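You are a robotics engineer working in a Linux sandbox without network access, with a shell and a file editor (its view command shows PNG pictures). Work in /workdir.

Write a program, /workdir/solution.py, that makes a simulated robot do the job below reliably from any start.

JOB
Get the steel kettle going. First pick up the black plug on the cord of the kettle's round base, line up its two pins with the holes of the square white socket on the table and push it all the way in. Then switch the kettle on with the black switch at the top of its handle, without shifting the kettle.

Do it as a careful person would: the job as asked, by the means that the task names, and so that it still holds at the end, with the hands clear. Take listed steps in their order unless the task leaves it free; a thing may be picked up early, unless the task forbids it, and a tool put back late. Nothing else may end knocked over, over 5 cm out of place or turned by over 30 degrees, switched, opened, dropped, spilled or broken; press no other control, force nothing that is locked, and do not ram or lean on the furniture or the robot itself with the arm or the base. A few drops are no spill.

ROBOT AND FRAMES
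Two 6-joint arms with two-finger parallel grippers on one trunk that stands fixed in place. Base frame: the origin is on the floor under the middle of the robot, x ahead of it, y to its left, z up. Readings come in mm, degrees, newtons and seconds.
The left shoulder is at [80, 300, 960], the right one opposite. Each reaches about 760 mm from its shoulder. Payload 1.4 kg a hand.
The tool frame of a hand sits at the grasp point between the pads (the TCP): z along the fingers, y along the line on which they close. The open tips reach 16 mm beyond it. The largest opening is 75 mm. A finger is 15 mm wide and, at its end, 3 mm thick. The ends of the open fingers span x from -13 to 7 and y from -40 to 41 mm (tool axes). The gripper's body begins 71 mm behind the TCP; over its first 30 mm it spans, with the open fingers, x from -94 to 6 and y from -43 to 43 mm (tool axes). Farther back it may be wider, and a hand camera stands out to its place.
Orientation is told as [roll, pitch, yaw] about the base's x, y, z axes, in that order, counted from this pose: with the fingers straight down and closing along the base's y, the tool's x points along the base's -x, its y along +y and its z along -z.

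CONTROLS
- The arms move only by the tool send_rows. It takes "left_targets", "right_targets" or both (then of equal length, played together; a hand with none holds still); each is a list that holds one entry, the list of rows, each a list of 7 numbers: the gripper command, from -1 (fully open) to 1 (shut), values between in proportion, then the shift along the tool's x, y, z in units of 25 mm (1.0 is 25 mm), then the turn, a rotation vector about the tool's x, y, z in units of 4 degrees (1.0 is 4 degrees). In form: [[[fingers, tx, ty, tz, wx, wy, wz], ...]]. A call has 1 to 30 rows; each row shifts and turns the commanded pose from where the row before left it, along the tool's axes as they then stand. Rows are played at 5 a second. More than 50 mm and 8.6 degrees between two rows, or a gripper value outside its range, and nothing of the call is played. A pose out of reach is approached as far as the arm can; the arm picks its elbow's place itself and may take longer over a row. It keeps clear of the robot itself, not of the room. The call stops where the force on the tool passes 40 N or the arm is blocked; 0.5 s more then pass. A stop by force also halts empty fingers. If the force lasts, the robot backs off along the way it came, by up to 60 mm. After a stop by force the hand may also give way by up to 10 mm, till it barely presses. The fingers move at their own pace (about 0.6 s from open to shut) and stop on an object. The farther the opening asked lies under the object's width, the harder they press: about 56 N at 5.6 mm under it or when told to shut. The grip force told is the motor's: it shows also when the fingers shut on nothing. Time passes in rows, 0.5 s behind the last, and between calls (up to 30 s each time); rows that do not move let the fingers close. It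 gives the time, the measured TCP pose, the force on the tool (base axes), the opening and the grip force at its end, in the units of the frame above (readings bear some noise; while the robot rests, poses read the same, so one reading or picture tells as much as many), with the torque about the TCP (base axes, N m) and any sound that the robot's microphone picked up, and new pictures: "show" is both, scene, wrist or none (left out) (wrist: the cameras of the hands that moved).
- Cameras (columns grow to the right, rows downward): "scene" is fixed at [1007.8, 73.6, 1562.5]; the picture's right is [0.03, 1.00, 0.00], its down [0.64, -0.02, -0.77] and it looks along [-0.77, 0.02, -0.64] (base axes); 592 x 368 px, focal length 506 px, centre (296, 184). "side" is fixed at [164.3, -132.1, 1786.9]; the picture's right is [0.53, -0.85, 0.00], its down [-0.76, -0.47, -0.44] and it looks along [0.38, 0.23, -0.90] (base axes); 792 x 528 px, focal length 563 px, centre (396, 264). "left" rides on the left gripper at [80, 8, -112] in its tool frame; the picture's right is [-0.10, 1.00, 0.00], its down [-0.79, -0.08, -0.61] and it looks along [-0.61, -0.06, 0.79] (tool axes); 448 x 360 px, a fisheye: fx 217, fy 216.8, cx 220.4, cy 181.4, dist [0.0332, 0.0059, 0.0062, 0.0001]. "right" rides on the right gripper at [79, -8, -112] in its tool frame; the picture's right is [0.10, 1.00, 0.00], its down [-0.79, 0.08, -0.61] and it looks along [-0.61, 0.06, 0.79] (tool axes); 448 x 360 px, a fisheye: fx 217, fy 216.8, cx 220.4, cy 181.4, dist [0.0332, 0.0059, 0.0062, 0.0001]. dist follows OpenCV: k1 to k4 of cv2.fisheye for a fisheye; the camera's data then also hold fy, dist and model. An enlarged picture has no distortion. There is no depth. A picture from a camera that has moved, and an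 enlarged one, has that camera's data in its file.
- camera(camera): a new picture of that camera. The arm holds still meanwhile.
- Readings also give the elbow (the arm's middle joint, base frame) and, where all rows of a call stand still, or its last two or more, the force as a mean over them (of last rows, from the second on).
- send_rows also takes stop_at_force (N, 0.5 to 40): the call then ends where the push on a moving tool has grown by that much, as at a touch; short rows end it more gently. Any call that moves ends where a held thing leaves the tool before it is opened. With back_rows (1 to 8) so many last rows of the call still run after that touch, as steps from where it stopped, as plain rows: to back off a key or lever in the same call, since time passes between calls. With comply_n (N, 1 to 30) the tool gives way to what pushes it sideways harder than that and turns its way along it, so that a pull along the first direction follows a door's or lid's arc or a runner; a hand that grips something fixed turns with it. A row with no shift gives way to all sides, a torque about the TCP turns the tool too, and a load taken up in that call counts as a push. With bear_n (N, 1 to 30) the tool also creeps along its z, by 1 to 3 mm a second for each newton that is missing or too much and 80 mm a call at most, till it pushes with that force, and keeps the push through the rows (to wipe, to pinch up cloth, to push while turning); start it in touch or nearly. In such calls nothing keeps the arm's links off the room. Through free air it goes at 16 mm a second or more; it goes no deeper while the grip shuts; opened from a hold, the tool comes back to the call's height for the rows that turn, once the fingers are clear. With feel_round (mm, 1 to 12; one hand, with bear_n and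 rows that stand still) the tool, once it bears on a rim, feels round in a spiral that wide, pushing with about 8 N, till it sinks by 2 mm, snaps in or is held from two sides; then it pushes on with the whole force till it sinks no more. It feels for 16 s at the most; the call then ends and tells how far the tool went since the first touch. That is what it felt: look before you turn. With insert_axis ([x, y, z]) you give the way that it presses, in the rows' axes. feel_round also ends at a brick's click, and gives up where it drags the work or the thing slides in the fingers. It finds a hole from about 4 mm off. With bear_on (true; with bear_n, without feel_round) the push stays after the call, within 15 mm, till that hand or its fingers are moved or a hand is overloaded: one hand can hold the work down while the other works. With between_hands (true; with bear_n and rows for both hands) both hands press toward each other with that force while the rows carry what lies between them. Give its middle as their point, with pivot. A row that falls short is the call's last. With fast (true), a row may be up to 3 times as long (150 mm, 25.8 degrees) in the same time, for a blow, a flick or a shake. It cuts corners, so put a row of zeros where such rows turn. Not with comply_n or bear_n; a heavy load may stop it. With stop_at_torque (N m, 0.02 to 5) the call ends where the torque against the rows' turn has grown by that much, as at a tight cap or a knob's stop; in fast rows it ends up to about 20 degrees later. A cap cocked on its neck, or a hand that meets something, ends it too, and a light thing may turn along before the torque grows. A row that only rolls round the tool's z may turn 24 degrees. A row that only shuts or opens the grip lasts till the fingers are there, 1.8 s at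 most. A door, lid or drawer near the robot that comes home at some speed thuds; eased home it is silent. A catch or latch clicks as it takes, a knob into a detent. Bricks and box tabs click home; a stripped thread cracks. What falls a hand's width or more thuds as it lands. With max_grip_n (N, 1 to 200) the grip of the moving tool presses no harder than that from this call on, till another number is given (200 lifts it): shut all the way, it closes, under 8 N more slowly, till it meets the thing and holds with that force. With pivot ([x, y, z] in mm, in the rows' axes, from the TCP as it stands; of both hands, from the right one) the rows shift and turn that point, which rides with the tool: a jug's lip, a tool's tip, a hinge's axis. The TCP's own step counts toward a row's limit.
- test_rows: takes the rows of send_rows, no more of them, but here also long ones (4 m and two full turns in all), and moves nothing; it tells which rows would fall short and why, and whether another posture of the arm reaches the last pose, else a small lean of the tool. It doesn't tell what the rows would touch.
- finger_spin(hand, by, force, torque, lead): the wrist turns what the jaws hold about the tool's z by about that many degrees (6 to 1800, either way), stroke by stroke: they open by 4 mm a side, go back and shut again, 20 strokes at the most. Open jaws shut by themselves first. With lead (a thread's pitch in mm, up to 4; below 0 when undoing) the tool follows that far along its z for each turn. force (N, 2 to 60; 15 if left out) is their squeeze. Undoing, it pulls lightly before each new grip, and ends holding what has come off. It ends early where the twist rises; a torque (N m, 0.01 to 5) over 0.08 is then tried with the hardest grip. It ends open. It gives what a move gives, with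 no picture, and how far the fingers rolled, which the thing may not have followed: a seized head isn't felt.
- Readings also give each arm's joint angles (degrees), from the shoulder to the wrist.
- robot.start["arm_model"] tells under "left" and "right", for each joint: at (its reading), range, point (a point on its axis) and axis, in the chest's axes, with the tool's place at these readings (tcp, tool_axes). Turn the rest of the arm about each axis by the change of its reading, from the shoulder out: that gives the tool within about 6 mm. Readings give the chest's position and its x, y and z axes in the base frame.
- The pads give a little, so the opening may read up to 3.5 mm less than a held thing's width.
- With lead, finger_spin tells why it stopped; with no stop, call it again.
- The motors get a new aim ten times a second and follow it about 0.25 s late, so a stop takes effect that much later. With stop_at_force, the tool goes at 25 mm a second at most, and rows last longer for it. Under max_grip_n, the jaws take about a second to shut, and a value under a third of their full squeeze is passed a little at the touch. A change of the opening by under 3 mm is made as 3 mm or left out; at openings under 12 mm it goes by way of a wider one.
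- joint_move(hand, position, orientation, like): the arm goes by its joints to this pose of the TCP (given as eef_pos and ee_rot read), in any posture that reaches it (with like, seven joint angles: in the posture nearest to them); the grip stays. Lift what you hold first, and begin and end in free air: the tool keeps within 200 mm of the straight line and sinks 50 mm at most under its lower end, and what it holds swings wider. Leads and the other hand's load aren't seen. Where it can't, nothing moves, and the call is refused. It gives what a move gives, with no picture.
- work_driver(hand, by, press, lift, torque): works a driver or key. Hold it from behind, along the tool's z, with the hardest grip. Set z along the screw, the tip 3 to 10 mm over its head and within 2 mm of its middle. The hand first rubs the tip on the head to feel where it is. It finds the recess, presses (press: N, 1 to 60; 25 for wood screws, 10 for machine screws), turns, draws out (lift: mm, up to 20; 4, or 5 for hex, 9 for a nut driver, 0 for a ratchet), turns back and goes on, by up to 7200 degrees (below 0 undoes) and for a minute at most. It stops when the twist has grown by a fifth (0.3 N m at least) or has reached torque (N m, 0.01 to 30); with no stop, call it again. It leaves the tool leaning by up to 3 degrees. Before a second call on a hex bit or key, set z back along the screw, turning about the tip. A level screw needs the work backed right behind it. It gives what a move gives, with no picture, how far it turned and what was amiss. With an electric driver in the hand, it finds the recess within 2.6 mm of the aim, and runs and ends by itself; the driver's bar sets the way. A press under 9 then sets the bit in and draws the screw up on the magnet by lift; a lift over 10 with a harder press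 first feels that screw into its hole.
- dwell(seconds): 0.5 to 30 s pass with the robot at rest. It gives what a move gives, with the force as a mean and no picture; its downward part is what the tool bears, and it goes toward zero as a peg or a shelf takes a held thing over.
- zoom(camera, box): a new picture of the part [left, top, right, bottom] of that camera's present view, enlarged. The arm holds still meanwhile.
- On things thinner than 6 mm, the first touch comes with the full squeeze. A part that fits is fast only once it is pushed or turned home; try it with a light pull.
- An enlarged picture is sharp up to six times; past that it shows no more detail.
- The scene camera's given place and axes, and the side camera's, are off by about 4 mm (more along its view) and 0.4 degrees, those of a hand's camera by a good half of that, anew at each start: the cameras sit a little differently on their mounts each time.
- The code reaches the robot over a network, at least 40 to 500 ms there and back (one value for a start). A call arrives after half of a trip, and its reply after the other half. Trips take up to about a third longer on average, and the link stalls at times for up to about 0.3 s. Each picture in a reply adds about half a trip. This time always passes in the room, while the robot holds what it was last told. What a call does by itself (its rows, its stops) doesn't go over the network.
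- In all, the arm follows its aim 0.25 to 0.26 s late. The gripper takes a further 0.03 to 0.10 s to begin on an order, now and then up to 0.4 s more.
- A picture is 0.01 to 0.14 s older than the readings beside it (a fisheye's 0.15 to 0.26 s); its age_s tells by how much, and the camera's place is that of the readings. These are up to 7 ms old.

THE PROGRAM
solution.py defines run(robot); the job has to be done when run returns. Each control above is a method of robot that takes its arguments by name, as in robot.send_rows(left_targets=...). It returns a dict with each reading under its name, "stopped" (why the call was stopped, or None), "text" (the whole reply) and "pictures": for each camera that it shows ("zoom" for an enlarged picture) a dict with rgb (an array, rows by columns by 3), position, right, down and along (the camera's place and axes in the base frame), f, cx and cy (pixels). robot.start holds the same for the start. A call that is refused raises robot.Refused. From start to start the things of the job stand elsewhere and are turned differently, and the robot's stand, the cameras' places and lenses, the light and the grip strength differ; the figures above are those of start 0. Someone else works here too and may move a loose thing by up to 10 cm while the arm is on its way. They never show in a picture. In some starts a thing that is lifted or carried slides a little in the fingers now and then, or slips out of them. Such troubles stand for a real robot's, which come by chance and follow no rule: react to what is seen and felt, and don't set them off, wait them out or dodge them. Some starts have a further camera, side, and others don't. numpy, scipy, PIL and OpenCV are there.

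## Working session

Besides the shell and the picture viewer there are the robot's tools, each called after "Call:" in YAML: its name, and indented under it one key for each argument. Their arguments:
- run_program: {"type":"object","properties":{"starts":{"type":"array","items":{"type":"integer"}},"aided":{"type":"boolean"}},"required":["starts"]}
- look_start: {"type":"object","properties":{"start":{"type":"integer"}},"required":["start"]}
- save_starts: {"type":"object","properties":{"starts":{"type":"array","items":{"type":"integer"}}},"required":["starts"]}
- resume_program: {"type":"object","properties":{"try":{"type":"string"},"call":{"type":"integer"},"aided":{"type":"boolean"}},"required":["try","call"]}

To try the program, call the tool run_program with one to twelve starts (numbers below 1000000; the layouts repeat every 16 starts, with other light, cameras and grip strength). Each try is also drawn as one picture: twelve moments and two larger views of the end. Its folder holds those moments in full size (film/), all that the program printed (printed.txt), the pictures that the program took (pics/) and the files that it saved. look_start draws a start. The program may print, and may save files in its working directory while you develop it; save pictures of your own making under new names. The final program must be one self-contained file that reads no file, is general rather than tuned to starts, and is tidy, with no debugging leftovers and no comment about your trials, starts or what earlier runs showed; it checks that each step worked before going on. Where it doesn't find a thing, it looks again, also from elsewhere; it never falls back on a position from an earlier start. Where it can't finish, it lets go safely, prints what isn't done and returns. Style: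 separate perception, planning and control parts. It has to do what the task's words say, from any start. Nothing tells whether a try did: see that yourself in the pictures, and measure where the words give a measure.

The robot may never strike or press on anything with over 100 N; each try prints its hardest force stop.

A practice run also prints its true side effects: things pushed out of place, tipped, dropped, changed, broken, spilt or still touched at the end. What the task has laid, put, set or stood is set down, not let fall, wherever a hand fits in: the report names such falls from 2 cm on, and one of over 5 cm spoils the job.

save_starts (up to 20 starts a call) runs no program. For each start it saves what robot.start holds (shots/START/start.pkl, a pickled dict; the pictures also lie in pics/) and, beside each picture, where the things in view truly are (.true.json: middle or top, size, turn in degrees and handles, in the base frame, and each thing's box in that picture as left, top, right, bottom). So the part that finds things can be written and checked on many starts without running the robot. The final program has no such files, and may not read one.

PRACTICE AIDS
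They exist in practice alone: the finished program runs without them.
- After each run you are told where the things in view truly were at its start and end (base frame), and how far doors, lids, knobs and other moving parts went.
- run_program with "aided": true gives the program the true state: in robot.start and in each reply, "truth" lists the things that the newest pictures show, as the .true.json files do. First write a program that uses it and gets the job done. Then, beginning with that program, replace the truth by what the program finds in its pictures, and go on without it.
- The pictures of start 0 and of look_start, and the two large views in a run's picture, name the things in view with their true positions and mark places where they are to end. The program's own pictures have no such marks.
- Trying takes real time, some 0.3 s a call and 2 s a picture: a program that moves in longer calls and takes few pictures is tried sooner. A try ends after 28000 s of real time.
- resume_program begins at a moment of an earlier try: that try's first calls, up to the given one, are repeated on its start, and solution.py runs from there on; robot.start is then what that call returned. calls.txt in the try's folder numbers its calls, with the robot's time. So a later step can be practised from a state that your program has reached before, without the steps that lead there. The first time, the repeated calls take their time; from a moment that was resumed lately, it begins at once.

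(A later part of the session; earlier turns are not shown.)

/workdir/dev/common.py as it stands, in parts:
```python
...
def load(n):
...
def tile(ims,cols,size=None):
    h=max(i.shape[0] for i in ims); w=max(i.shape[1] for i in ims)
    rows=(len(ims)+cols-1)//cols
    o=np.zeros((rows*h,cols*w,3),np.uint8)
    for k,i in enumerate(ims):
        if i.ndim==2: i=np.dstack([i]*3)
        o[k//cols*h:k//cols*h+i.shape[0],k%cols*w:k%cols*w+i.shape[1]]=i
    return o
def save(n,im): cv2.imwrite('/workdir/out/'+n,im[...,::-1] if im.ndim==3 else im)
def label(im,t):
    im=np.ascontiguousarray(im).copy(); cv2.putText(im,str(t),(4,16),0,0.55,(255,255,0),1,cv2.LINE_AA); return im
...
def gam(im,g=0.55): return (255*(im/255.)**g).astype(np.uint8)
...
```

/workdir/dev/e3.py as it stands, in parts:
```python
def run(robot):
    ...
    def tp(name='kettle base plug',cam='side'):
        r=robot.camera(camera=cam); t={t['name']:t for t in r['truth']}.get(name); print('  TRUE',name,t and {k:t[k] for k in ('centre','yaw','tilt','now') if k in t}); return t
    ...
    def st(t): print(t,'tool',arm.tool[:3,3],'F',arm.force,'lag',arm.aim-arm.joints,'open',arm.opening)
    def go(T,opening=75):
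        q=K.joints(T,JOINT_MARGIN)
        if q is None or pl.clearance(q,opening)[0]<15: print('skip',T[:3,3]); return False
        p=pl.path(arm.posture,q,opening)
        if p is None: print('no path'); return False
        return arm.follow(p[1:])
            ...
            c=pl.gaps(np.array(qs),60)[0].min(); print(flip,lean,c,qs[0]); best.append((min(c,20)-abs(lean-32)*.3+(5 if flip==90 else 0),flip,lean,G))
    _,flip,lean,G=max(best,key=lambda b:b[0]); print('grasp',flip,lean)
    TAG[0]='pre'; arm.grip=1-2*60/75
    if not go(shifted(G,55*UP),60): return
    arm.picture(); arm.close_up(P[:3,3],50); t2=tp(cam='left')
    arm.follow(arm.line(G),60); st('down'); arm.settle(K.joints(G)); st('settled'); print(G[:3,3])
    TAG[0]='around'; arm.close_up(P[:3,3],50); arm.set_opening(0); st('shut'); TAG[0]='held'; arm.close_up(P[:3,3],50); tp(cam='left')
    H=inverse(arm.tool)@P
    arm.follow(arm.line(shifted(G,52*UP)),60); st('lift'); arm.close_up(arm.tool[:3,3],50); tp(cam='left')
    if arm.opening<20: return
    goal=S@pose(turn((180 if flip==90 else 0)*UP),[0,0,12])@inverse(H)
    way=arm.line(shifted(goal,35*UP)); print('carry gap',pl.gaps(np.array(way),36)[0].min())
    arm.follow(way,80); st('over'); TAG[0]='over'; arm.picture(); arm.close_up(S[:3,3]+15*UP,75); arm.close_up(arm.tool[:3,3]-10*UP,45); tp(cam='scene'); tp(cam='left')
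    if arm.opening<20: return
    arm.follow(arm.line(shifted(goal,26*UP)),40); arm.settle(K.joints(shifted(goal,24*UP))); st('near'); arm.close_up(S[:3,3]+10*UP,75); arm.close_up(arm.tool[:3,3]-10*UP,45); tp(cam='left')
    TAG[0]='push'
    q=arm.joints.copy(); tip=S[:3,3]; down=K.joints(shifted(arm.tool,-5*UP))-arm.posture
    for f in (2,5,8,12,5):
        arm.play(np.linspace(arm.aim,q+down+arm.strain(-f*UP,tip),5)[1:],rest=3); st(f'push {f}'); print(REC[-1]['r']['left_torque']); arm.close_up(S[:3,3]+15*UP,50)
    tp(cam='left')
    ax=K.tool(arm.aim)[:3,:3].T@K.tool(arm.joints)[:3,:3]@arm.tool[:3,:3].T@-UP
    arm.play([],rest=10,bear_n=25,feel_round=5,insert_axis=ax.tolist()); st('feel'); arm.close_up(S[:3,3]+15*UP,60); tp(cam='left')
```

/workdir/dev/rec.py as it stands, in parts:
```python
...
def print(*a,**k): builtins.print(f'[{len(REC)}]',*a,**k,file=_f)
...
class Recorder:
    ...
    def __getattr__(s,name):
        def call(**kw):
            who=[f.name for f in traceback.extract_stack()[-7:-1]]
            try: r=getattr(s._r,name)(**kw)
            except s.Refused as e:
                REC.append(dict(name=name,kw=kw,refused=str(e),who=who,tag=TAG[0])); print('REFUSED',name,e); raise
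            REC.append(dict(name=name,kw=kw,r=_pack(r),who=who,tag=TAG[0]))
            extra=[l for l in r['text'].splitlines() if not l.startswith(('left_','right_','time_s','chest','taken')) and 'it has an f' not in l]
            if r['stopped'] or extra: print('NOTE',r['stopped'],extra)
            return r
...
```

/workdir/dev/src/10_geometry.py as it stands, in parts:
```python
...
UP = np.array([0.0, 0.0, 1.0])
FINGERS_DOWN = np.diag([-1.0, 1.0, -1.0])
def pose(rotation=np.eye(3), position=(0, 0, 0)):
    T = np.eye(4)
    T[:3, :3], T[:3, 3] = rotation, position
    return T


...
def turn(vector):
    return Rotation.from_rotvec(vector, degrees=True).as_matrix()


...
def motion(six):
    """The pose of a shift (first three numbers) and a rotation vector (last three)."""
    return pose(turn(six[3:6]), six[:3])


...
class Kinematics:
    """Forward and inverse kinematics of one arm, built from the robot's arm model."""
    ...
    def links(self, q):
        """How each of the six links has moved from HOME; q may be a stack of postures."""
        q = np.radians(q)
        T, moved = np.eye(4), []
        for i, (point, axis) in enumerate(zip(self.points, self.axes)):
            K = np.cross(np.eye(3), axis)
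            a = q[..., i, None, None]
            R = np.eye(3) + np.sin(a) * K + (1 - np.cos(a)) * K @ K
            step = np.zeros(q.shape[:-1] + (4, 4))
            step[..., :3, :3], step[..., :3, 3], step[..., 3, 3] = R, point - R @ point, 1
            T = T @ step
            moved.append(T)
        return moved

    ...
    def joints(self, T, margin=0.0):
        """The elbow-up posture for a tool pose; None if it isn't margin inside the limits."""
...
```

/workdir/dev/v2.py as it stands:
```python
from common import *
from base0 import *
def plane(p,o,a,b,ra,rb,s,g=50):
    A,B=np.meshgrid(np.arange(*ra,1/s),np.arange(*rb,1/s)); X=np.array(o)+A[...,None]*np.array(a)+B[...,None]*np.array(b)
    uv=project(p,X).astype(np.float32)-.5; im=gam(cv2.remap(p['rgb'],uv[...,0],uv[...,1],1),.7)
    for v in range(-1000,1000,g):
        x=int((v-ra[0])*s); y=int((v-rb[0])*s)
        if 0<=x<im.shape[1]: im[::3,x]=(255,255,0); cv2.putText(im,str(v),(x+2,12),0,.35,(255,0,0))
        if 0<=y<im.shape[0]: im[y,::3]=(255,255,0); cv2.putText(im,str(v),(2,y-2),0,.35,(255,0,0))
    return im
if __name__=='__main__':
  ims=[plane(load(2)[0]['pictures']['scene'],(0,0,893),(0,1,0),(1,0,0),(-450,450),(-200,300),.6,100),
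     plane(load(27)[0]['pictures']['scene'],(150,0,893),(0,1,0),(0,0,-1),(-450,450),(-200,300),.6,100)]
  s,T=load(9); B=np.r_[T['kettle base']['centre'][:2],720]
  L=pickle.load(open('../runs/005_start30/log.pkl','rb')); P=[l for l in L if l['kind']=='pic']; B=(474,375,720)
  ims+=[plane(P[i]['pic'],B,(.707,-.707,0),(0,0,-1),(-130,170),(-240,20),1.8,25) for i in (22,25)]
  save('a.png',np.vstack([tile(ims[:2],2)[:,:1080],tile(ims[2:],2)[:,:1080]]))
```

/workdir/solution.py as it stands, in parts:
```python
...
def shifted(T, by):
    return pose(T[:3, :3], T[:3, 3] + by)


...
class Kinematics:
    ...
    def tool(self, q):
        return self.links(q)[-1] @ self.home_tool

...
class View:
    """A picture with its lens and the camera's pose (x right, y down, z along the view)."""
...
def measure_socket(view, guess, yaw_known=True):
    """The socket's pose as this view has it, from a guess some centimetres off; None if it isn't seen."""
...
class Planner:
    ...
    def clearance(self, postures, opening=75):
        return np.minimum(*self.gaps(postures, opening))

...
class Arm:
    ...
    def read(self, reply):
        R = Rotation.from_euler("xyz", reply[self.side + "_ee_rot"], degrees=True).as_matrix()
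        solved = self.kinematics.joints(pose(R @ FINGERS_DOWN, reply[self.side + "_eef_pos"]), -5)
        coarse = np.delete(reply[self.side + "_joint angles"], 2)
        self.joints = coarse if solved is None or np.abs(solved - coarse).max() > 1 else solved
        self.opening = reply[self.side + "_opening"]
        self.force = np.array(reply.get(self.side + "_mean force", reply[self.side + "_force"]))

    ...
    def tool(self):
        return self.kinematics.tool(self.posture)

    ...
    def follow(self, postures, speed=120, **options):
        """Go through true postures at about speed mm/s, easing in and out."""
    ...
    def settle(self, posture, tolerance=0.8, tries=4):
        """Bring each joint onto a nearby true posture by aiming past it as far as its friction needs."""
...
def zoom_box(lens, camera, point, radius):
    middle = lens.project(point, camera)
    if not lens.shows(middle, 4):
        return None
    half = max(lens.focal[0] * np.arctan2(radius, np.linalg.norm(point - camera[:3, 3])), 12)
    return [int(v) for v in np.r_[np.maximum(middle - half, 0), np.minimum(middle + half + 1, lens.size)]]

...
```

```bash
cd /workdir/dev; sed -i 's/        q = np.radians(q)$/        q = np.radians(q - self.HOME)/' src/10_geometry.py
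cat > lib.py <<'E'
import glob
from common import *
for _f in sorted(glob.glob('/workdir/dev/src/*.py')): exec(compile(open(_f).read(),_f,'exec'))
np.set_printoptions(suppress=True,linewidth=200,precision=2)
def unpack(r): return dict(r,pictures={c:dict(p,rgb=cv2.imdecode(p['rgb'],1)) for c,p in r['pictures'].items()})
def rec(d): return pickle.load(open(glob.glob(f'/workdir/runs/{d}/rec.pkl')[0],'rb'))
def pics(R,tag=None): return [(i,c,View(p)) for i,c in enumerate(R['calls']) if 'r' in c and (tag is None or c['tag'] in tag) for p in unpack(c['r'])['pictures'].values()]
def small(im,s): return cv2.resize(im,None,fx=s,fy=s,interpolation=cv2.INTER_AREA)
E
cat > mock.py <<'E'
import sys,runpy,os
from lib import *
class Mock:
    class Refused(Exception): pass
    def __init__(s,n):
        s.start,T=load(n); s.start['truth']=list(T.values()); s.r=dict(s.start,text='')
    def send_rows(s,**kw):
        for h in ('left','right'):
            if h+'_targets' in kw:
                T=pose(Rotation.from_euler('xyz',s.r[h+'_ee_rot'],degrees=True).as_matrix()@FINGERS_DOWN,s.r[h+'_eef_pos'])
                for row in kw[h+'_targets'][0]:
                    v=np.array(row[1:])*(25,25,25,4,4,4); assert np.linalg.norm(v[:3])<50 and np.linalg.norm(v[3:])<8.6; T=T@motion(v)
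                s.r[h+'_eef_pos']=T[:3,3].tolist(); s.r[h+'_ee_rot']=Rotation.from_matrix(T[:3,:3]@FINGERS_DOWN).as_euler('xyz',degrees=True).tolist()
                s.r[h+'_joint angles']=np.insert(Kinematics(s.start,h).joints(T),2,0); s.r[h+'_opening']=max(35,(1-row[0])*37.5)
        json.dumps(kw); return dict(s.r,pictures={})
    def camera(s,camera): return dict(s.r,pictures={camera:s.start['pictures'][camera]})
    def zoom(s,camera,box): json.dumps(box); return dict(s.r,pictures={'zoom':s.start['pictures'][camera]})
    def dwell(s,seconds): return dict(s.r,pictures={})
    def test_rows(s,**kw): return dict(s.r,pictures={})
os.makedirs('/tmp/mock',exist_ok=True); os.chdir('/tmp/mock')
runpy.run_path('/workdir/solution.py')['run'](Mock(int(sys.argv[1])))
E
cat src/[1-6]*.py e3.py rec.py > ../solution.py; python3 mock.py 7; grep -v TRUE /tmp/mock/log.txt | cut -c1-100 | head -30; python3 -c "
from lib import *
import time
for n,S in ((4,(467,-42,757)),(20,(467,-42,757)),(30,(502,-7,757))):
  t=time.time();print([measure_socket(View(l['pic']),pose(turn(45*UP),S)) is not None for l in pickle.load(open(f'../runs/004_start{n}/log.pkl','rb')) if l['kind']=='pic' and l['tag'][:2] in('so','st')].count(False),time.time()-t)
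"
```

```text
[1] up tool [306.75 300.27 932.2 ] F [-1.2  0.   0.4] lag [ 0.  0.  0. -0.  0.  0.] open 75.0
[2] up tool [ 306.74  300.27 1010.02] F [-1.2  0.   0.4] lag [ 0. -0.  0. -0.  0.  0.] open 75.0
[19] no socket
[21] no socket
[23] no socket
[25] no socket
[27] no socket
[29] no socket
[31] no socket
[33] no socket
[35] no socket
[37] no socket
[37] Traceback (most recent call last):
  File "/workdir/solution.py", line 803, in run
    try: _run(Recorder(robot))
         ~~~~^^^^^^^^^^^^^^^^^
  File "/workdir/solution.py", line 748, in run
    E=cal.socket@inverse(S); S=cal.socket; obs.socket=S; obs.kettle=E@obs.kettle; obs.table=S[2,3]-3
      ~~~~~~~~~~^~~~~~~~~~~
ValueError: matmul: Input operand 0 does not have enough dimensions (has 0, gufunc core with signatu

[37] cpu 0.27718699
0 1.0756025314331055
0 1.0965356826782227
0 1.043436050415039Traceback (most recent call last):
  File "/workdir/dev/mock.py", line 21, in <module>
    runpy.run_path('/workdir/solution.py')['run'](Mock(int(sys.argv[1])))
    ~~~~~~~~~~~~~~~~~~~~~~~~~~~~~~~~~~~~~~~~~~~~~^^^^^^^^^^^^^^^^^^^^^^^^
  File "/workdir/solution.py", line 803, in run
    try: _run(Recorder(robot))
         ~~~~^^^^^^^^^^^^^^^^^
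  File "/workdir/solution.py", line 748, in run
    E=cal.socket@inverse(S); S=cal.socket; obs.socket=S; obs.kettle=E@obs.kettle; obs.table=S[2,3]-37.2
      ~~~~~~~~~~^~~~~~~~~~~
ValueError: matmul: Input operand 0 does not have enough dimensions (has 0, gufunc core with signature (n?,k),(k,m?)->(n?,m?) requires 1)
```

Call:
run_program:
  starts: [7,5]
  aided: true

```text
start 7: the program ran to its end; ended at 55 s after 38 calls; force stops 0; side effects: none; picture: runs/007_start7/film.png
truly, at the start (base frame, mm): kettle base plug middle [415.0, 187.0, 741.0], turned -131.0 degrees; socket middle [467.0, -42.0, 746.0], turned -135.0 degrees; kettle switch middle [508.0, 270.0, 922.0], turned to -0.0 degrees (shut 0.0, open 12.0); kettle lid middle [440.0, 338.0, 923.0], turned to -0.0 degrees (shut 0.0, open 85.0); steel kettle middle [454.0, 324.0, 831.0], turned -45.0 degrees; teaspoon middle [253.0, 284.0, 727.0], turned -129.0 degrees; kettle base middle [438.0, 339.0, 733.0], turned -135.0 degrees; kettle base cord middle [405.0, 190.0, 729.0]; sponge middle [202.0, 159.0, 736.0]; small purple bottle cap middle [499.0, 506.0, 786.0], turned -135.0 degrees; small purple bottle middle [499.0, 506.0, 755.0], turned -135.0 degrees; small blue stapler arm middle [633.0, 273.0, 741.0], turned to -0.0 degrees (shut 0.0, open 13.0); small blue stapler middle [633.0, 272.0, 730.0], turned -100.0 degrees; sugar box lid middle [598.0, 81.0, 786.0], turned -127.0 degrees; sugar box middle [598.0, 81.0, 754.0], turned -127.0 degrees; black mesh pen cup middle [711.0, 194.0, 769.0], turned -135.0 degrees
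truly, at the end (base frame, mm): kettle base plug middle [415.0, 187.0, 741.0], turned -131.0 degrees; socket middle [467.0, -42.0, 746.0], turned -135.0 degrees; kettle switch middle [508.0, 270.0, 922.0], turned to -0.0 degrees (shut 0.0, open 12.0); sugar box lid middle [598.0, 81.0, 786.0], turned -127.0 degrees; sugar box middle [598.0, 81.0, 754.0], turned -127.0 degrees; kettle base cord middle [405.0, 190.0, 729.0]; black mesh pen cup middle [711.0, 194.0, 769.0], turned -135.0 degrees; sponge middle [202.0, 159.0, 736.0]; small blue stapler arm middle [633.0, 273.0, 741.0], turned to -0.0 degrees (shut 0.0, open 13.0); small blue stapler middle [633.0, 272.0, 730.0], turned -100.0 degrees; steel kettle middle [454.0, 324.0, 831.0], turned -45.0 degrees; kettle base middle [438.0, 339.0, 733.0], turned -135.0 degrees; teaspoon middle [253.0, 284.0, 727.0], turned -129.0 degrees; kettle lid middle [440.0, 338.0, 923.0], turned to -0.0 degrees (shut 0.0, open 85.0)
truly, parts that move: kettle switch turns from 0 (shut) to 12 (open) degrees: -0 at the start, -0 to -0 on the way, -0 at the end; kettle lid turns from 0 (shut) to 85 (open) degrees: -0 at the start, -0 to -0 on the way, -0 at the end; small blue stapler arm turns from 0 (shut) to 13 (open) degrees: -0 at the start, -0 to -0 on the way, -0 at the end

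start 5: the program crashed; ended at 69 s after 67 calls; force stops 0; side effects: kettle base plug is still touched; kettle base cord is still touched; picture: runs/007_start5/film.png
truly, at the start (base frame, mm): kettle base plug middle [391.0, 183.0, 741.0], turned 101.0 degrees; socket middle [537.0, -42.0, 746.0], turned -135.0 degrees; kettle switch middle [578.0, 270.0, 922.0], turned to -0.0 degrees (shut 0.0, open 12.0); teaspoon middle [324.0, 284.0, 727.0], turned -129.0 degrees; sponge middle [272.0, 159.0, 736.0]; kettle lid middle [511.0, 338.0, 923.0], turned to -0.0 degrees (shut 0.0, open 85.0); steel kettle middle [524.0, 324.0, 831.0], turned -45.0 degrees; kettle base middle [509.0, 339.0, 733.0], turned -135.0 degrees; kettle base cord middle [483.0, 181.0, 734.0]; small purple bottle cap middle [569.0, 506.0, 786.0], turned -135.0 degrees; small purple bottle middle [569.0, 506.0, 755.0], turned -135.0 degrees; small blue stapler arm middle [704.0, 273.0, 741.0], turned to -0.0 degrees (shut 0.0, open 13.0); small blue stapler middle [704.0, 272.0, 730.0], turned -100.0 degrees; sugar box lid middle [668.0, 81.0, 786.0], turned -127.0 degrees; sugar box middle [668.0, 81.0, 754.0], turned -127.0 degrees
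truly, at the end (base frame, mm): kettle base plug middle [518.0, 0.0, 770.0], turned 47.0 degrees; socket middle [537.0, -42.0, 746.0], turned -135.0 degrees; kettle switch middle [579.0, 270.0, 922.0], turned to -0.0 degrees (shut 0.0, open 12.0); kettle base cord middle [519.0, 113.0, 739.0]; sugar box lid middle [668.0, 81.0, 786.0], turned -127.0 degrees; sugar box middle [668.0, 81.0, 754.0], turned -127.0 degrees; sponge middle [272.0, 159.0, 736.0]; black mesh pen cup middle [781.0, 194.0, 769.0], turned -135.0 degrees; steel kettle middle [525.0, 324.0, 831.0], turned -45.0 degrees; small blue stapler arm middle [704.0, 273.0, 741.0], turned to -0.0 degrees (shut 0.0, open 13.0); small blue stapler middle [704.0, 272.0, 730.0], turned -100.0 degrees; kettle base middle [509.0, 339.0, 733.0], turned -135.0 degrees; teaspoon middle [324.0, 284.0, 727.0], turned -129.0 degrees; kettle lid middle [511.0, 338.0, 923.0], turned to -0.0 degrees (shut 0.0, open 85.0)
truly, parts that move: kettle switch turns from 0 (shut) to 12 (open) degrees: -0 at the start, -0 to -0 on the way, -0 at the end; kettle lid turns from 0 (shut) to 85 (open) degrees: -0 at the start, -0 to -0 on the way, -0 at the end; small blue stapler arm turns from 0 (shut) to 13 (open) degrees: -0 at the start, -0 to -0 on the way, -0 at the end
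Traceback (most recent call last):
  File "solution.py", line 803, in run
    try: _run(Recorder(robot))
         ~~~~^^^^^^^^^^^^^^^^^
  File "solution.py", line 774, in run
    arm.play(np.linspace(arm.aim,q+down+arm.strain(-f*UP,tip),5)[1:],rest=3); st(f'push {f}'); print(REC[-1]['r']['left_torque']); arm.close_up(S[:3,3]+15*UP,50)
    ~~~~~~~~^^^^^^^^^^^^^^^^^^^^^^^^^^^^^^^^^^^^^^^^^^^^^^^^^^^^^^^^^^^^^^^^
  File "solution.py", line 633, in play
    reply = self.robot.send_rows(**{self.side + "_targets": [rows]}, **options)
  File "solution.py", line 792, in call
    try: r=getattr(s._r,name)(**kw)
           ~~~~~~~~~~~~~~~~~~^^^^^^
Refused: row 1 steps farther than a row can; nothing moved
```

```bash
cd /workdir; for n in 7 5; do cut -c1-260 runs/007_start$n/log.txt; done
```

```text
[1] NOTE None ["left joints allow a turn about the tool's z of: [120.0, -120.0]"]
[1] up tool [304.82 299.74 926.7 ] F [-0.3  0.6 -4.1] lag [-0.13 -0.68 -0.69  0.47 -0.01 -0.03] open 75.0
[2] NOTE None ["left joints allow a turn about the tool's z of: [120.0, -130.0]"]
[2] up tool [ 306.82  300.84 1009.11] F [1.4 0.1 2.2] lag [ 0.04 -0.36  0.13 -0.17 -0.06  0.31] open 75.0
[3] NOTE None ["left joints allow a turn about the tool's z of: [120.0, -120.0]"]
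[8] NOTE None ["left joints allow a turn about the tool's z of: [120.0, -120.0]"]
[13] NOTE None ["left joints allow a turn about the tool's z of: [120.0, -120.0]"]
[18] NOTE None ["left joints allow a turn about the tool's z of: [120.0, -120.0]"]
[19] cal [-5.61 -2.62  0.52 -0.65  0.68 -0.19] [-0.02 -0.27  0.27  0.38 -0.47 -2.56] [-5.15  0.18  2.14] 44.40422230336534
[20] NOTE None ["left joints allow a turn about the tool's z of: [120.0, -110.0]"]
[21] cal [-0.28 -2.95  1.97 -0.54  0.17  0.2 ] [-0.02 -0.24  0.52  0.21 -0.53 -2.72] [-5.69 -0.3   0.95] 44.2942089681506
[22] NOTE None ["left joints allow a turn about the tool's z of: [160.0, -70.0]"]
[23] cal [-2.03 -0.86  1.14 -0.07  0.3   0.09] [-0.02 -0.1   0.48  0.32 -0.29 -2.76] [-4.92 -1.01  0.07] 44.274929734842274
[24] NOTE None ["left joints allow a turn about the tool's z of: [80.0, -160.0]"]
[25] cal [ 1.9  -1.74  0.99 -0.44  0.37  0.06] [-0.03 -0.08  0.41  0.24 -0.05 -2.72] [-3.46 -1.21  0.28] 44.34229187346885
[26] NOTE None ["left joints allow a turn about the tool's z of: [120.0, -120.0]"]
[27] cal [-2.17 -0.45  1.07 -0.2   0.23 -0.2 ] [-0.04 -0.08  0.28  0.39 -0.03 -2.69] [-3.34 -1.37  1.73] 44.36880841867383
[28] NOTE None ["left joints allow a turn about the tool's z of: [130.0, -110.0]"]
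[29] cal [-0.75 -0.66  1.74 -0.11  0.14  0.1 ] [-0.04 -0.03  0.28  0.43  0.01 -2.65] [-3.45 -1.46  1.25] 44.4294750060825
[30] NOTE None ["left joints allow a turn about the tool's z of: [110.0, -120.0]"]
[31] cal [ 1.3  -1.16  0.5  -0.44  0.2   0.13] [-0.05 -0.13  0.37  0.42  0.07 -2.53] [-3.33 -1.08  1.16] 44.60771777284776
[32] NOTE None ["left joints allow a turn about the tool's z of: [120.0, -120.0]"]
[33] cal [-1.67 -0.9  -1.01  0.28  0.04 -0.01] [-0.05 -0.24  0.63  0.25  0.06 -2.5 ] [-4.   -0.69  0.32] 44.64314800942752
[34] NOTE None ["left joints allow a turn about the tool's z of: [120.0, -120.0]"]
[35] cal [ 1.55  1.1  -0.59  0.22  0.13  0.04] [-0.05 -0.27  0.64  0.24  0.07 -2.51] [-3.94 -0.57  0.42] 44.63434092968662
[36] NOTE None ["left joints allow a turn about the tool's z of: [120.0, -110.0]"]
[37] cal [-1.41 -0.97  0.6  -0.17  0.04 -0.01] [-0.05 -0.27  0.67  0.23  0.06 -2.54] [-4.08 -0.65  0.37] 44.60540285288633
[38]   TRUE kettle base plug {'centre': [415.0, 187.0, 741.0], 'yaw': -131.0, 'tilt': 1}
[38] 90 25 1.462258164647821 [ 15.76  30.68 123.96   2.55  79.47 -23.5 ]
[38] 90 30 -1.2043388973656661 [ 14.66  29.13 129.    -5.4   77.   -23.57]
[38] 90 35 -3.6159021031063237 [ 13.5   28.23 133.74 -13.72  74.43 -23.44]
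[38] 90 40 -5.7647497897246645 [ 12.28  28.09 138.17 -22.5   71.77 -23.11]
[38] grasp 90 25
[38] skip [412.5  186.71 808.87]
[38] cpu 1.2462728200000002
[1] NOTE None ["left joints allow a turn about the tool's z of: [120.0, -120.0]"]
[1] up tool [303.93 302.95 925.41] F [-0.1 -0.2 -2.2] lag [ 0.03 -0.69 -0.3   0.19 -0.    0.03] open 75.1
[2] NOTE None ["left joints allow a turn about the tool's z of: [120.0, -130.0]"]
[2] up tool [ 305.23  302.45 1008.88] F [2.  0.  0.6] lag [-0.27 -0.47  0.18 -0.21 -0.36 -0.33] open 75.1
[3] NOTE None ["left joints allow a turn about the tool's z of: [120.0, -120.0]"]
[8] NOTE None ["left joints allow a turn about the tool's z of: [120.0, -120.0]"]
[13] NOTE None ["left joints allow a turn about the tool's z of: [120.0, -120.0]"]
[17] NOTE None ["left joints allow a turn about the tool's z of: [120.0, -120.0]"]
[18] cal [-5.61 -2.55 -0.37 -0.75  0.58 -0.11] [-0.01 -0.32 -0.19 -1.34  3.77 -1.62] [12.26 13.01  1.49] 45.97912205657465
[19] NOTE None ["left joints allow a turn about the tool's z of: [120.0, -120.0]"]
[20] cal [ 0.37 -4.12  2.34 -0.65  0.14  0.25] [-0.02 -0.28  0.46 -1.9   3.71 -1.79] [12.02 12.57 -1.52] 45.878996933752504
[21] NOTE None ["left joints allow a turn about the tool's z of: [160.0, -70.0]"]
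[22] cal [-2.39 -1.4   1.58 -0.21  0.3   0.07] [-0.02 -0.08  0.32 -1.73  3.9  -1.85] [12.92 11.44 -2.31] 45.82088095088473
[23] NOTE None ["left joints allow a turn about the tool's z of: [80.0, -160.0]"]
[24] cal [ 2.61 -0.56  1.45 -0.53  0.27 -0.04] [-0.03 -0.17  0.65 -2.05  4.13 -1.8 ] [14.18 12.79 -3.63] 45.91193695841085
[25] NOTE None ["left joints allow a turn about the tool's z of: [120.0, -120.0]"]
[26] cal [-2.33  1.52  0.82  0.05  0.26 -0.13] [-0.02 -0.16  0.32 -1.74  4.14 -1.81] [14.37 12.5  -0.18] 45.89926643779406
[27] NOTE None ["left joints allow a turn about the tool's z of: [130.0, -110.0]"]
[28] cal [-0.91 -0.3   0.68 -0.02  0.26  0.13] [-0.03 -0.13  0.34 -1.7   4.18 -1.76] [14.3  12.73 -0.68] 45.99764054074099
[29] NOTE None ["left joints allow a turn about the tool's z of: [110.0, -120.0]"]
[30] cal [ 1.81 -1.57  0.9  -0.56  0.1   0.09] [-0.05 -0.21  0.46 -1.73  4.24 -1.63] [14.53 13.21 -1.03] 46.18968897787696
[31] NOTE None ["left joints allow a turn about the tool's z of: [120.0, -120.0]"]
[32] cal [ 0.24  0.25 -0.85  0.15 -0.12  0.15] [-0.06 -0.24  0.54 -1.79  4.23 -1.62] [14.45 13.32 -1.39] 46.217034479922965
[33] NOTE None ["left joints allow a turn about the tool's z of: [120.0, -120.0]"]
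[34] cal [ 1.91  0.22 -0.25  0.18  0.12  0.  ] [-0.07 -0.32  0.58 -1.78  4.23 -1.62] [14.48 13.56 -1.08] 46.21899028157539
[35] NOTE None ["left joints allow a turn about the tool's z of: [120.0, -120.0]"]
[36] cal [-1.32 -2.18  0.52 -0.31  0.05 -0.01] [-0.05 -0.32  0.63 -1.79  4.22 -1.65] [14.26 13.34 -1.15] 46.1800570444377
[37]   TRUE kettle base plug {'centre': [391.0, 183.0, 741.0], 'yaw': 101.0, 'tilt': 2}
[37] -90 25 27.964994256939008 [ 19.97  29.37 126.66   2.43 103.    29.67]
[37] -90 30 34.54751750232732 [ 21.37  27.99 131.31  -5.   106.04  29.87]
[37] -90 35 41.496259811587215 [ 22.85  27.25 135.7  -12.77 109.22  29.87]
[37] -90 40 44.94447813704983 [ 24.39  27.24 139.78 -21.   112.52  29.61]
[37] grasp -90 30
[38] NOTE None ["left joints allow a turn about the tool's z of: [160.0, -80.0]"]
[41]   TRUE kettle base plug {'centre': [391.0, 183.0, 741.0], 'yaw': 101.0, 'tilt': 2}
[42] NOTE None ["left joints allow a turn about the tool's z of: [160.0, -80.0]"]
[42] down tool [402.83 191.93 755.94] F [-1.3 -0.1  2.2] lag [-0.    0.44  0.5  -0.66  0.23  0.4 ] open 59.9
[43] NOTE None ["left joints allow a turn about the tool's z of: [160.0, -80.0]"]
[44] NOTE None ["left joints allow a turn about the tool's z of: [160.0, -90.0]"]
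[45] NOTE None ["left joints allow a turn about the tool's z of: [160.0, -80.0]"]
[45] settled tool [400.6  193.34 752.88] F [ 2.8 -1.6 -2.7] lag [ 0.19 -0.54  0.19 -0.15  0.39  0.36] open 59.9
[45] [400.66 193.28 752.35]
[47] NOTE None ["left joints allow a turn about the tool's z of: [160.0, -80.0]"]
[47] shut tool [400.6  193.54 752.8 ] F [ 1.61 -0.19 -0.2 ] lag [ 0.17 -0.57  0.24 -0.24  0.25  0.23] open 35.5
[49]   TRUE kettle base plug {'centre': [392.0, 181.0, 742.0], 'yaw': 102.0, 'tilt': 3}
[50] NOTE None ["left joints allow a turn about the tool's z of: [160.0, -80.0]"]
[50] lift tool [394.51 196.9  796.34] F [-0.1  0.2 -3.8] lag [ 0.21 -0.92 -0.63  0.04  0.06  0.07] open 35.5
[52]   TRUE kettle base plug {'centre': [385.0, 184.0, 785.0], 'yaw': 101.0, 'tilt': 2}
[52] carry gap 58.645294228403955
[53] NOTE None ["left joints allow a turn about the tool's z of: [110.0, -130.0]"]
[53] over tool [533.6    9.25 788.97] F [-16.1  12.8  -0.2] lag [ 1.28 -0.36 -1.1  -7.07 -3.41 -0.33] open 35.5
[57]   TRUE kettle base plug {'centre': [519.0, 2.0, 776.0], 'yaw': 49.0, 'tilt': 7}
[58]   TRUE kettle base plug {'centre': [519.0, 2.0, 776.0], 'yaw': 49.0, 'tilt': 7}
[59] NOTE None ["left joints allow a turn about the tool's z of: [110.0, -130.0]"]
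[60] NOTE None ["left joints allow a turn about the tool's z of: [110.0, -130.0]"]
[61] NOTE None ["left joints allow a turn about the tool's z of: [110.0, -120.0]"]
[62] NOTE None ["left joints allow a turn about the tool's z of: [110.0, -120.0]"]
[63] NOTE None ["left joints allow a turn about the tool's z of: [110.0, -120.0]"]
[63] near tool [534.2    1.34 783.95] F [-6.  14.3  9.2] lag [  4.37   0.89  -2.38 -29.22 -10.81   1.95] open 35.5
[66]   TRUE kettle base plug {'centre': [518.0, 0.0, 770.0], 'yaw': 47.0, 'tilt': 7}
[67] REFUSED send_rows row 1 steps farther than a row can; nothing moved
[67] Traceback (most recent call last):
  File "solution.py", line 803, in run
    try: _run(Recorder(robot))
         ~~~~^^^^^^^^^^^^^^^^^
  File "solution.py", line 774, in run
    arm.play(np.linspace(arm.aim,q+down+arm.strain(-f*UP,tip),5)[1:],rest=3); st(f'push {f}'); print(REC[-1]['r']['left_torque']); arm.close_up(S[:3,3]+15*UP,50)
    ~~~~~~~~^^^^^^^^^^^^^^^^^^^^^^^^^^^^^^^^^^^^^^^^^^^^^^^^^^^^^^^^^^^^^^^^
  File "solution.py", line 633, in play
    reply = self.robot.send_rows(**{self.side + "_targets": [rows]}, **options)
  File "solution.py", line 792, in call
    try: r=getattr(s._r,name)(**kw)
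           ~~~~~~~~~~~~~~~~~~^^^^^^
           ~~~~~~~~~~~~^^
Refused: row 1 steps farther than a row can; nothing moved

[67] cpu 1.49079659
```

```bash
cd /workdir/dev; sed -i "s/and 'it has an f' not in l\]/and 'it has an f' not in l and 'joints allow' not in l]/" rec.py; python3 -c "
from lib import *
R=rec('007_start5'); P=pics(R,('pre','around','held','over'))
print([(i,c['name'],v.size.tolist()) for i,c,v in P])
Z=[label(small(gam(v.rgb,.75),.8),i) for i,c,v in P if c['name']=='zoom'][:6]
Z+=[small(gam(v.rgb,.6)[:,100:548],.8) for i,c,v in P if v.size[0]>500]
Z+=[small(gam(v.rgb,.6),.8) for i,c,v in P if i==53]
save('a.png',tile(Z,4))"
```

```text
[(38, 'camera', [448, 360]), (39, 'zoom', [448, 448]), (40, 'camera', [448, 360]), (45, 'zoom', [448, 448]), (47, 'zoom', [448, 448]), (48, 'camera', [448, 360]), (50, 'zoom', [448, 448]), (51, 'camera', [448, 360]), (53, 'camera', [448, 360]), (54, 'zoom', [448, 448]), (55, 'zoom', [448, 448]), (56, 'camera', [592, 368]), (57, 'camera', [448, 360]), (63, 'zoom', [448, 448]), (64, 'zoom', [448, 448]), (65, 'camera', [448, 360])]
```

View /workdir/out/a.png

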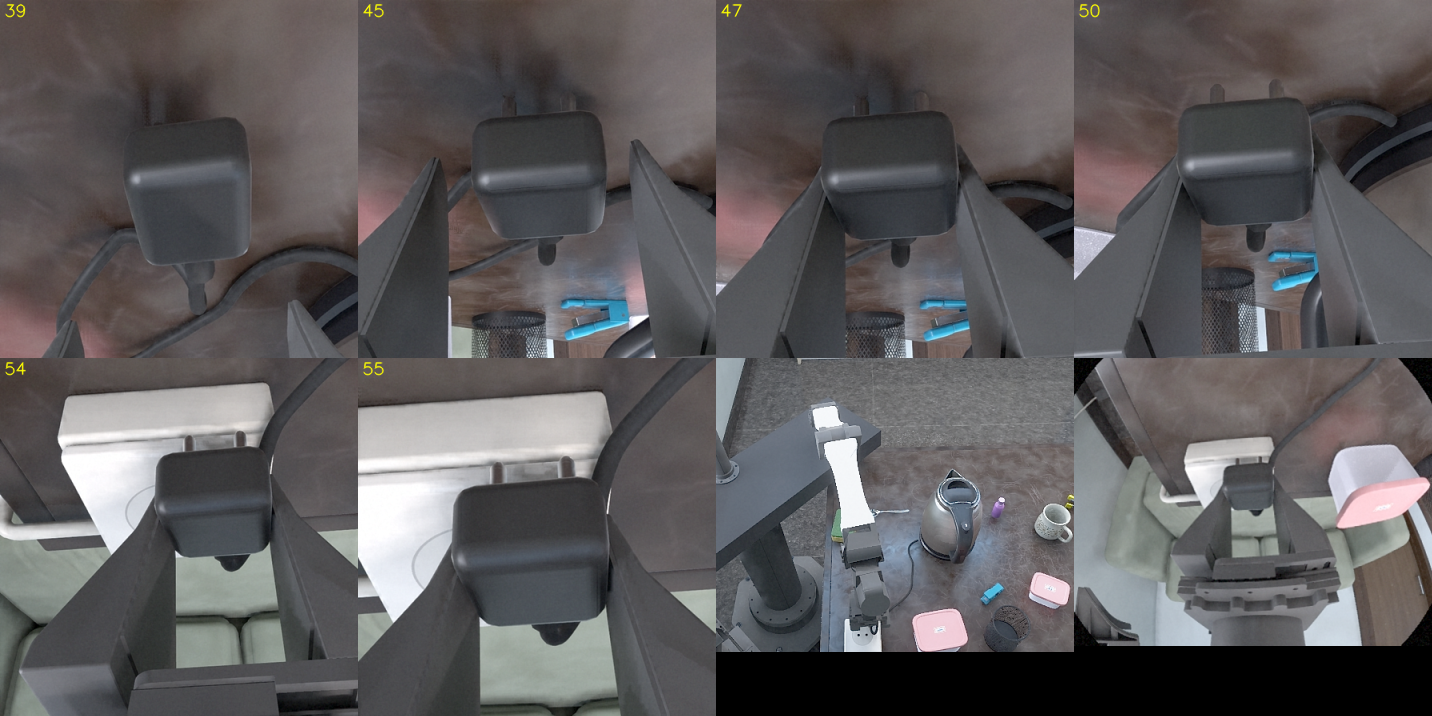

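```bash
cd /workdir/dev; python3 - <<'E'
s=open('e3.py').read()
s=s.replace("pl.clearance(q,opening)[0]<15","pl.clearance(q,opening)[0]<(15 if opening==75 else -20)")
s=s.replace("""    arm.follow(way,80); st('over');""","""    TAG[0]='carry'
    def cord():
        for cam in ('side','scene'):
            V=View(robot.start['pictures'][cam]); b=zoom_box(V,V.pose,np.r_[(S[:2,3]+obs.kettle[:2,3])/2-(20,50),730],220)
            if b: r=robot.zoom(camera=cam,box=b)
        tp(cam='left')
    cord()
    for part in np.array_split(np.array(way),5):
        arm.follow(part,60); st('carry'); print('   want',K.tool(part[-1])[:3,3]); cord()
        if np.linalg.norm(arm.force)>14 or arm.opening<20: return
    st('over');""").replace("shifted(G,52*UP)","shifted(G,70*UP)").replace("shifted(goal,35*UP)","shifted(goal,55*UP)")
s=s.replace("arm.settle(K.joints(shifted(goal,24*UP)));","st('lower'); cord(); arm.settle(K.joints(shifted(goal,24*UP)),tries=2);").replace("tip),5)[1:]","tip),9)[1:]")
open('e3.py','w').write(s)
E
cat src/[1-6]*.py e3.py rec.py > ../solution.py
```

```text
(no output)
```

Call:
run_program:
  starts: [5,13]
  aided: true

```text
start 5: the program ran to its end; ended at 70 s after 76 calls; force stops 0; side effects: kettle base plug is still touched; picture: runs/008_start5/film.png
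truly, at the start (base frame, mm): kettle base plug middle [391.0, 183.0, 741.0], turned 101.0 degrees; socket middle [537.0, -42.0, 746.0], turned -135.0 degrees; kettle switch middle [578.0, 270.0, 922.0], turned to -0.0 degrees (shut 0.0, open 12.0); teaspoon middle [324.0, 284.0, 727.0], turned -129.0 degrees; sponge middle [272.0, 159.0, 736.0]; kettle lid middle [511.0, 338.0, 923.0], turned to -0.0 degrees (shut 0.0, open 85.0); steel kettle middle [524.0, 324.0, 831.0], turned -45.0 degrees; kettle base middle [509.0, 339.0, 733.0], turned -135.0 degrees; kettle base cord middle [483.0, 181.0, 734.0]; small purple bottle cap middle [569.0, 506.0, 786.0], turned -135.0 degrees; small purple bottle middle [569.0, 506.0, 755.0], turned -135.0 degrees; small blue stapler arm middle [704.0, 273.0, 741.0], turned to -0.0 degrees (shut 0.0, open 13.0); small blue stapler middle [704.0, 272.0, 730.0], turned -100.0 degrees; sugar box lid middle [668.0, 81.0, 786.0], turned -127.0 degrees; sugar box middle [668.0, 81.0, 754.0], turned -127.0 degrees
truly, at the end (base frame, mm): kettle base plug middle [525.0, -11.0, 799.0], turned 49.0 degrees; socket middle [537.0, -42.0, 746.0], turned -135.0 degrees; kettle switch middle [579.0, 270.0, 922.0], turned to -0.0 degrees (shut 0.0, open 12.0); kettle base cord middle [512.0, 98.0, 757.0]; sugar box lid middle [668.0, 81.0, 786.0], turned -127.0 degrees; sugar box middle [668.0, 81.0, 754.0], turned -127.0 degrees; sponge middle [272.0, 159.0, 736.0]; black mesh pen cup middle [781.0, 194.0, 769.0], turned -135.0 degrees; steel kettle middle [525.0, 324.0, 831.0], turned -45.0 degrees; small blue stapler arm middle [704.0, 273.0, 741.0], turned to -0.0 degrees (shut 0.0, open 13.0); small blue stapler middle [704.0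, 272.0, 730.0], turned -100.0 degrees; kettle base middle [509.0, 339.0, 733.0], turned -135.0 degrees; teaspoon middle [324.0, 284.0, 727.0], turned -129.0 degrees; kettle lid middle [511.0, 338.0, 923.0], turned to -0.0 degrees (shut 0.0, open 85.0)
truly, parts that move: kettle switch turns from 0 (shut) to 12 (open) degrees: -0 at the start, -0 to -0 on the way, -0 at the end; kettle lid turns from 0 (shut) to 85 (open) degrees: -0 at the start, -0 to -0 on the way, -0 at the end; small blue stapler arm turns from 0 (shut) to 13 (open) degrees: -0 at the start, -0 to -0 on the way, -0 at the end

start 13: the program crashed; ended at 0 s after 0 calls; force stops 0; side effects: none; picture: runs/008_start13/film.png
truly, at the start (base frame, mm): kettle base plug middle [293.0, 193.0, 741.0], turned -151.0 degrees; socket middle [431.0, -7.0, 746.0], turned -135.0 degrees; kettle switch middle [472.0, 305.0, 922.0], turned to -0.0 degrees (shut 0.0, open 12.0); kettle lid middle [405.0, 374.0, 923.0], turned to -0.0 degrees (shut 0.0, open 85.0); steel kettle middle [418.0, 359.0, 831.0], turned -45.0 degrees; small blue stapler arm middle [598.0, 308.0, 741.0], turned to -0.0 degrees (shut 0.0, open 13.0); small blue stapler middle [598.0, 308.0, 730.0], turned -100.0 degrees; kettle base middle [403.0, 375.0, 733.0], turned -135.0 degrees; sugar box lid middle [562.0, 117.0, 786.0], turned -127.0 degrees; kettle base cord middle [342.0, 216.0, 730.0]; black mesh pen cup middle [675.0, 230.0, 769.0], turned -135.0 degrees; sugar box middle [562.0, 117.0, 754.0], turned -127.0 degrees; small pink-lidded box lid middle [700.0, 403.0, 761.0], turned -163.0 degrees; small pink-lidded box middle [700.0, 403.0, 741.0], turned -163.0 degrees; teaspoon middle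 [218.0, 320.0, 727.0], turned -129.0 degrees; patterned mug middle [620.0, 585.0, 763.0], turned -20.0 degrees
truly, at the end (base frame, mm): kettle base plug middle [293.0, 193.0, 741.0], turned -151.0 degrees; socket middle [431.0, -7.0, 746.0], turned -135.0 degrees; kettle switch middle [472.0, 305.0, 922.0], turned to -0.0 degrees (shut 0.0, open 12.0); kettle lid middle [405.0, 374.0, 923.0], turned to -0.0 degrees (shut 0.0, open 85.0); steel kettle middle [418.0, 359.0, 831.0], turned -45.0 degrees; small blue stapler arm middle [598.0, 308.0, 741.0], turned to -0.0 degrees (shut 0.0, open 13.0); small blue stapler middle [598.0, 308.0, 730.0], turned -100.0 degrees; kettle base middle [403.0, 375.0, 733.0], turned -135.0 degrees; sugar box lid middle [562.0, 117.0, 786.0], turned -127.0 degrees; kettle base cord middle [342.0, 216.0, 730.0]; black mesh pen cup middle [675.0, 230.0, 769.0], turned -135.0 degrees; sugar box middle [562.0, 117.0, 754.0], turned -127.0 degrees; small pink-lidded box lid middle [700.0, 403.0, 761.0], turned -163.0 degrees; small pink-lidded box middle [700.0, 403.0, 741.0], turned -163.0 degrees; teaspoon middle [218.0, 320.0, 727.0], turned -129.0 degrees; patterned mug middle [620.0, 585.0, 763.0], turned -20.0 degrees
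truly, parts that move: kettle switch turns from 0 (shut) to 12 (open) degrees: -0 at the start, -0 to -0 on the way, -0 at the end; kettle lid turns from 0 (shut) to 85 (open) degrees: -0 at the start, -0 to -0 on the way, -0 at the end; small blue stapler arm turns from 0 (shut) to 13 (open) degrees: -0 at the start, -0 to -0 on the way, -0 at the end
Traceback (most recent call last):
  File "solution.py", line 813, in run
    try: _run(Recorder(robot))
         ~~~~^^^^^^^^^^^^^^^^^
  File "solution.py", line 732, in run
    arm.follow(arm.line(shifted(T,45*UP)),60); st('up')
               ~~~~~~~~^^^^^^^^^^^^^^^^^^
  File "solution.py", line 662, in line
    raise Failure("a straight move is out of reach")
<run_path>.Failure: a straight move is out of reach
```

```bash
cd /workdir; for n in 5 13; do grep ' cal ' runs/008_start$n/log.txt | tail -1; head -2 runs/008_start$n/log.txt;  sed -n '/grasp/,$p' runs/008_start$n/log.txt | sed "s/TRUE kettle base plug//" | cut -c1-400 ; done
```

```text
[36] cal [-1.25 -1.38  1.17 -0.31  0.03  0.02] [-0.09 -0.41  0.84 -1.83  4.2  -1.63] [14.07 13.72 -1.47] 46.226464800316855
[1] up tool [303.23 303.25 925.21] F [ 0.4 -0.3 -2.2] lag [ 0.1  -0.65 -0.41  0.16 -0.    0.  ] open 75.1
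[2] up tool [ 305.33  302.55 1010.58] F [ 4.7 -0.1  3.8] lag [-0.16 -0.26  0.36 -0.29 -0.21 -0.24] open 75.1
[37] grasp -90 30
[41]    {'centre': [391.0, 183.0, 741.0], 'yaw': 101.0, 'tilt': 2}
[42] down tool [401.99 191.41 756.36] F [-2.1  0.5  3. ] lag [-0.04  0.62  0.54 -0.97  0.42  0.25] open 59.9
[46] settled tool [402.73 192.14 753.92] F [-4.9  2.1  1.6] lag [ 0.11  0.78 -0.21 -0.23  0.07  0.32] open 59.9
[46] [400.29 193.54 752.03]
[48] shut tool [403.33 191.53 753.95] F [-0.39  0.17  1.56] lag [ 0.02  0.74 -0.23  0.02 -0.03  0.21] open 35.6
[50]    {'centre': [393.0, 177.0, 742.0], 'yaw': 103.0, 'tilt': 3}
[51] lift tool [393.76 196.22 814.17] F [-1.  -0.2 -3.6] lag [ 0.12 -0.84 -0.59 -0.2   0.19 -0.05] open 35.6
[53]    {'centre': [382.0, 182.0, 802.0], 'yaw': 102.0, 'tilt': 2}
[53] carry gap 66.47469723483718
[56]    {'centre': [382.0, 182.0, 802.0], 'yaw': 102.0, 'tilt': 2}
[57] carry tool [421.85 154.64 815.41] F [-5.8  3.7 -0.6] lag [ 0.28  0.31 -0.58 -0.98 -0.69 -0.25] open 35.6
[57]    want [426.81 148.18 817.03]
[60]    {'centre': [409.0, 143.0, 803.0], 'yaw': 92.0, 'tilt': 3}
[61] carry tool [454.42 109.41 816.57] F [-8.   4.3 -0.6] lag [ 0.49  0.17 -0.59 -1.4  -0.66 -0.15] open 35.6
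[61]    want [459.94 100.15 819.88]
[64]    {'centre': [440.0, 99.0, 804.0], 'yaw': 80.0, 'tilt': 3}
[65] carry tool [487.16  63.59 818.84] F [-6.2  3.8 -0.3] lag [ 0.5   0.45 -1.14 -1.26 -1.05 -0.48] open 35.6
[65]    want [493.07  52.12 822.73]
[68]    {'centre': [472.0, 54.0, 806.0], 'yaw': 69.0, 'tilt': 2}
[69] carry tool [520.36  20.76 818.4 ] F [-10.3   7.1  -1.4] lag [ 0.71  0.11 -0.93 -2.24 -1.59 -0.25] open 35.6
[69]    want [526.2    4.08 825.58]
[72]    {'centre': [504.0, 12.0, 805.0], 'yaw': 57.0, 'tilt': 2}
[73] carry tool [541.96  -3.79 813.91] F [-11.7   9.6  -1.3] lag [ 1.11  0.42 -2.4  -3.31 -2.67 -0.19] open 35.6
[73]    want [551.05 -31.95 827.72]
[76]    {'centre': [525.0, -11.0, 799.0], 'yaw': 49.0, 'tilt': 4}
[76] cpu 1.6821016800000002
[0] Traceback (most recent call last):
  File "solution.py", line 813, in run
```

```bash
cd /workdir/dev; python3 -c "
from lib import *
R=rec('008_start5'); P=pics(R,('carry',))
Z=[label(small(gam(v.rgb,.6),.85),i) for i,c,v in P if v.size[0]==592]
save('a.png',tile(Z,3))
for n in (1,13,15): print(load(n)[0]['left_joint angles'])"
```

```text
[0.3, 52.5, 0.0, 55.5, 71.9, 90.2, -0.3]
[0.3, 52.4, 0.0, 51.3, 76.6, 90.4, -0.3]
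[-0.3, 52.0, 0.0, 54.7, 72.6, 90.3, -0.3]
```

View /workdir/out/a.png

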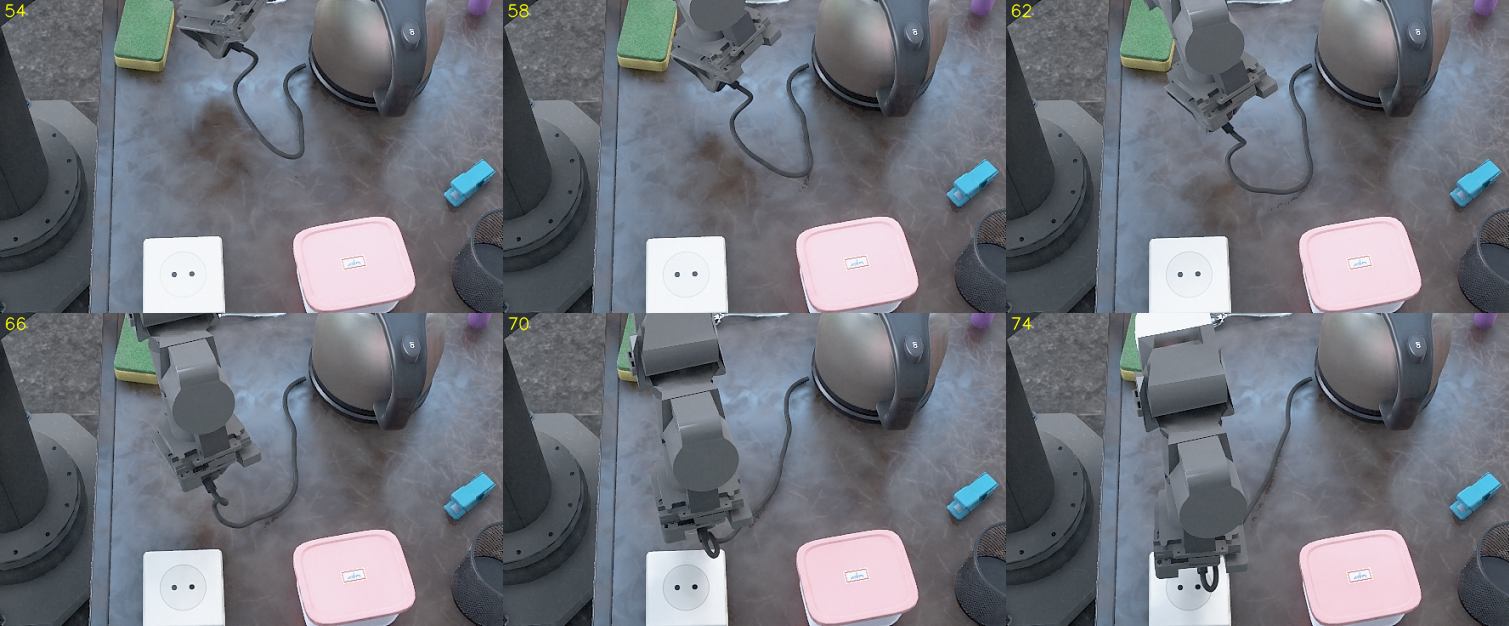

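```bash
cd /workdir/dev; python3 -c "
from v2 import *
ims=[]
for n in range(16):
    best=None
    for m in (n,n+16):
        s,T=load(m); p=s['pictures']['side']
        if best is None or p['position'][1]<best['position'][1]: best=p
    S=np.r_[T['socket']['centre'][:2],730]
    ims.append(label(gam(plane(best,S,(.707,-.707,0),(-.707,-.707,0),(-370,50),(-260,50),.9,1000),.8),f\"{n} c={(T['kettle base plug']['yaw']+90)%360-180}\"))
save('a.png',tile(ims,4))"
```

```text
(no output)
```

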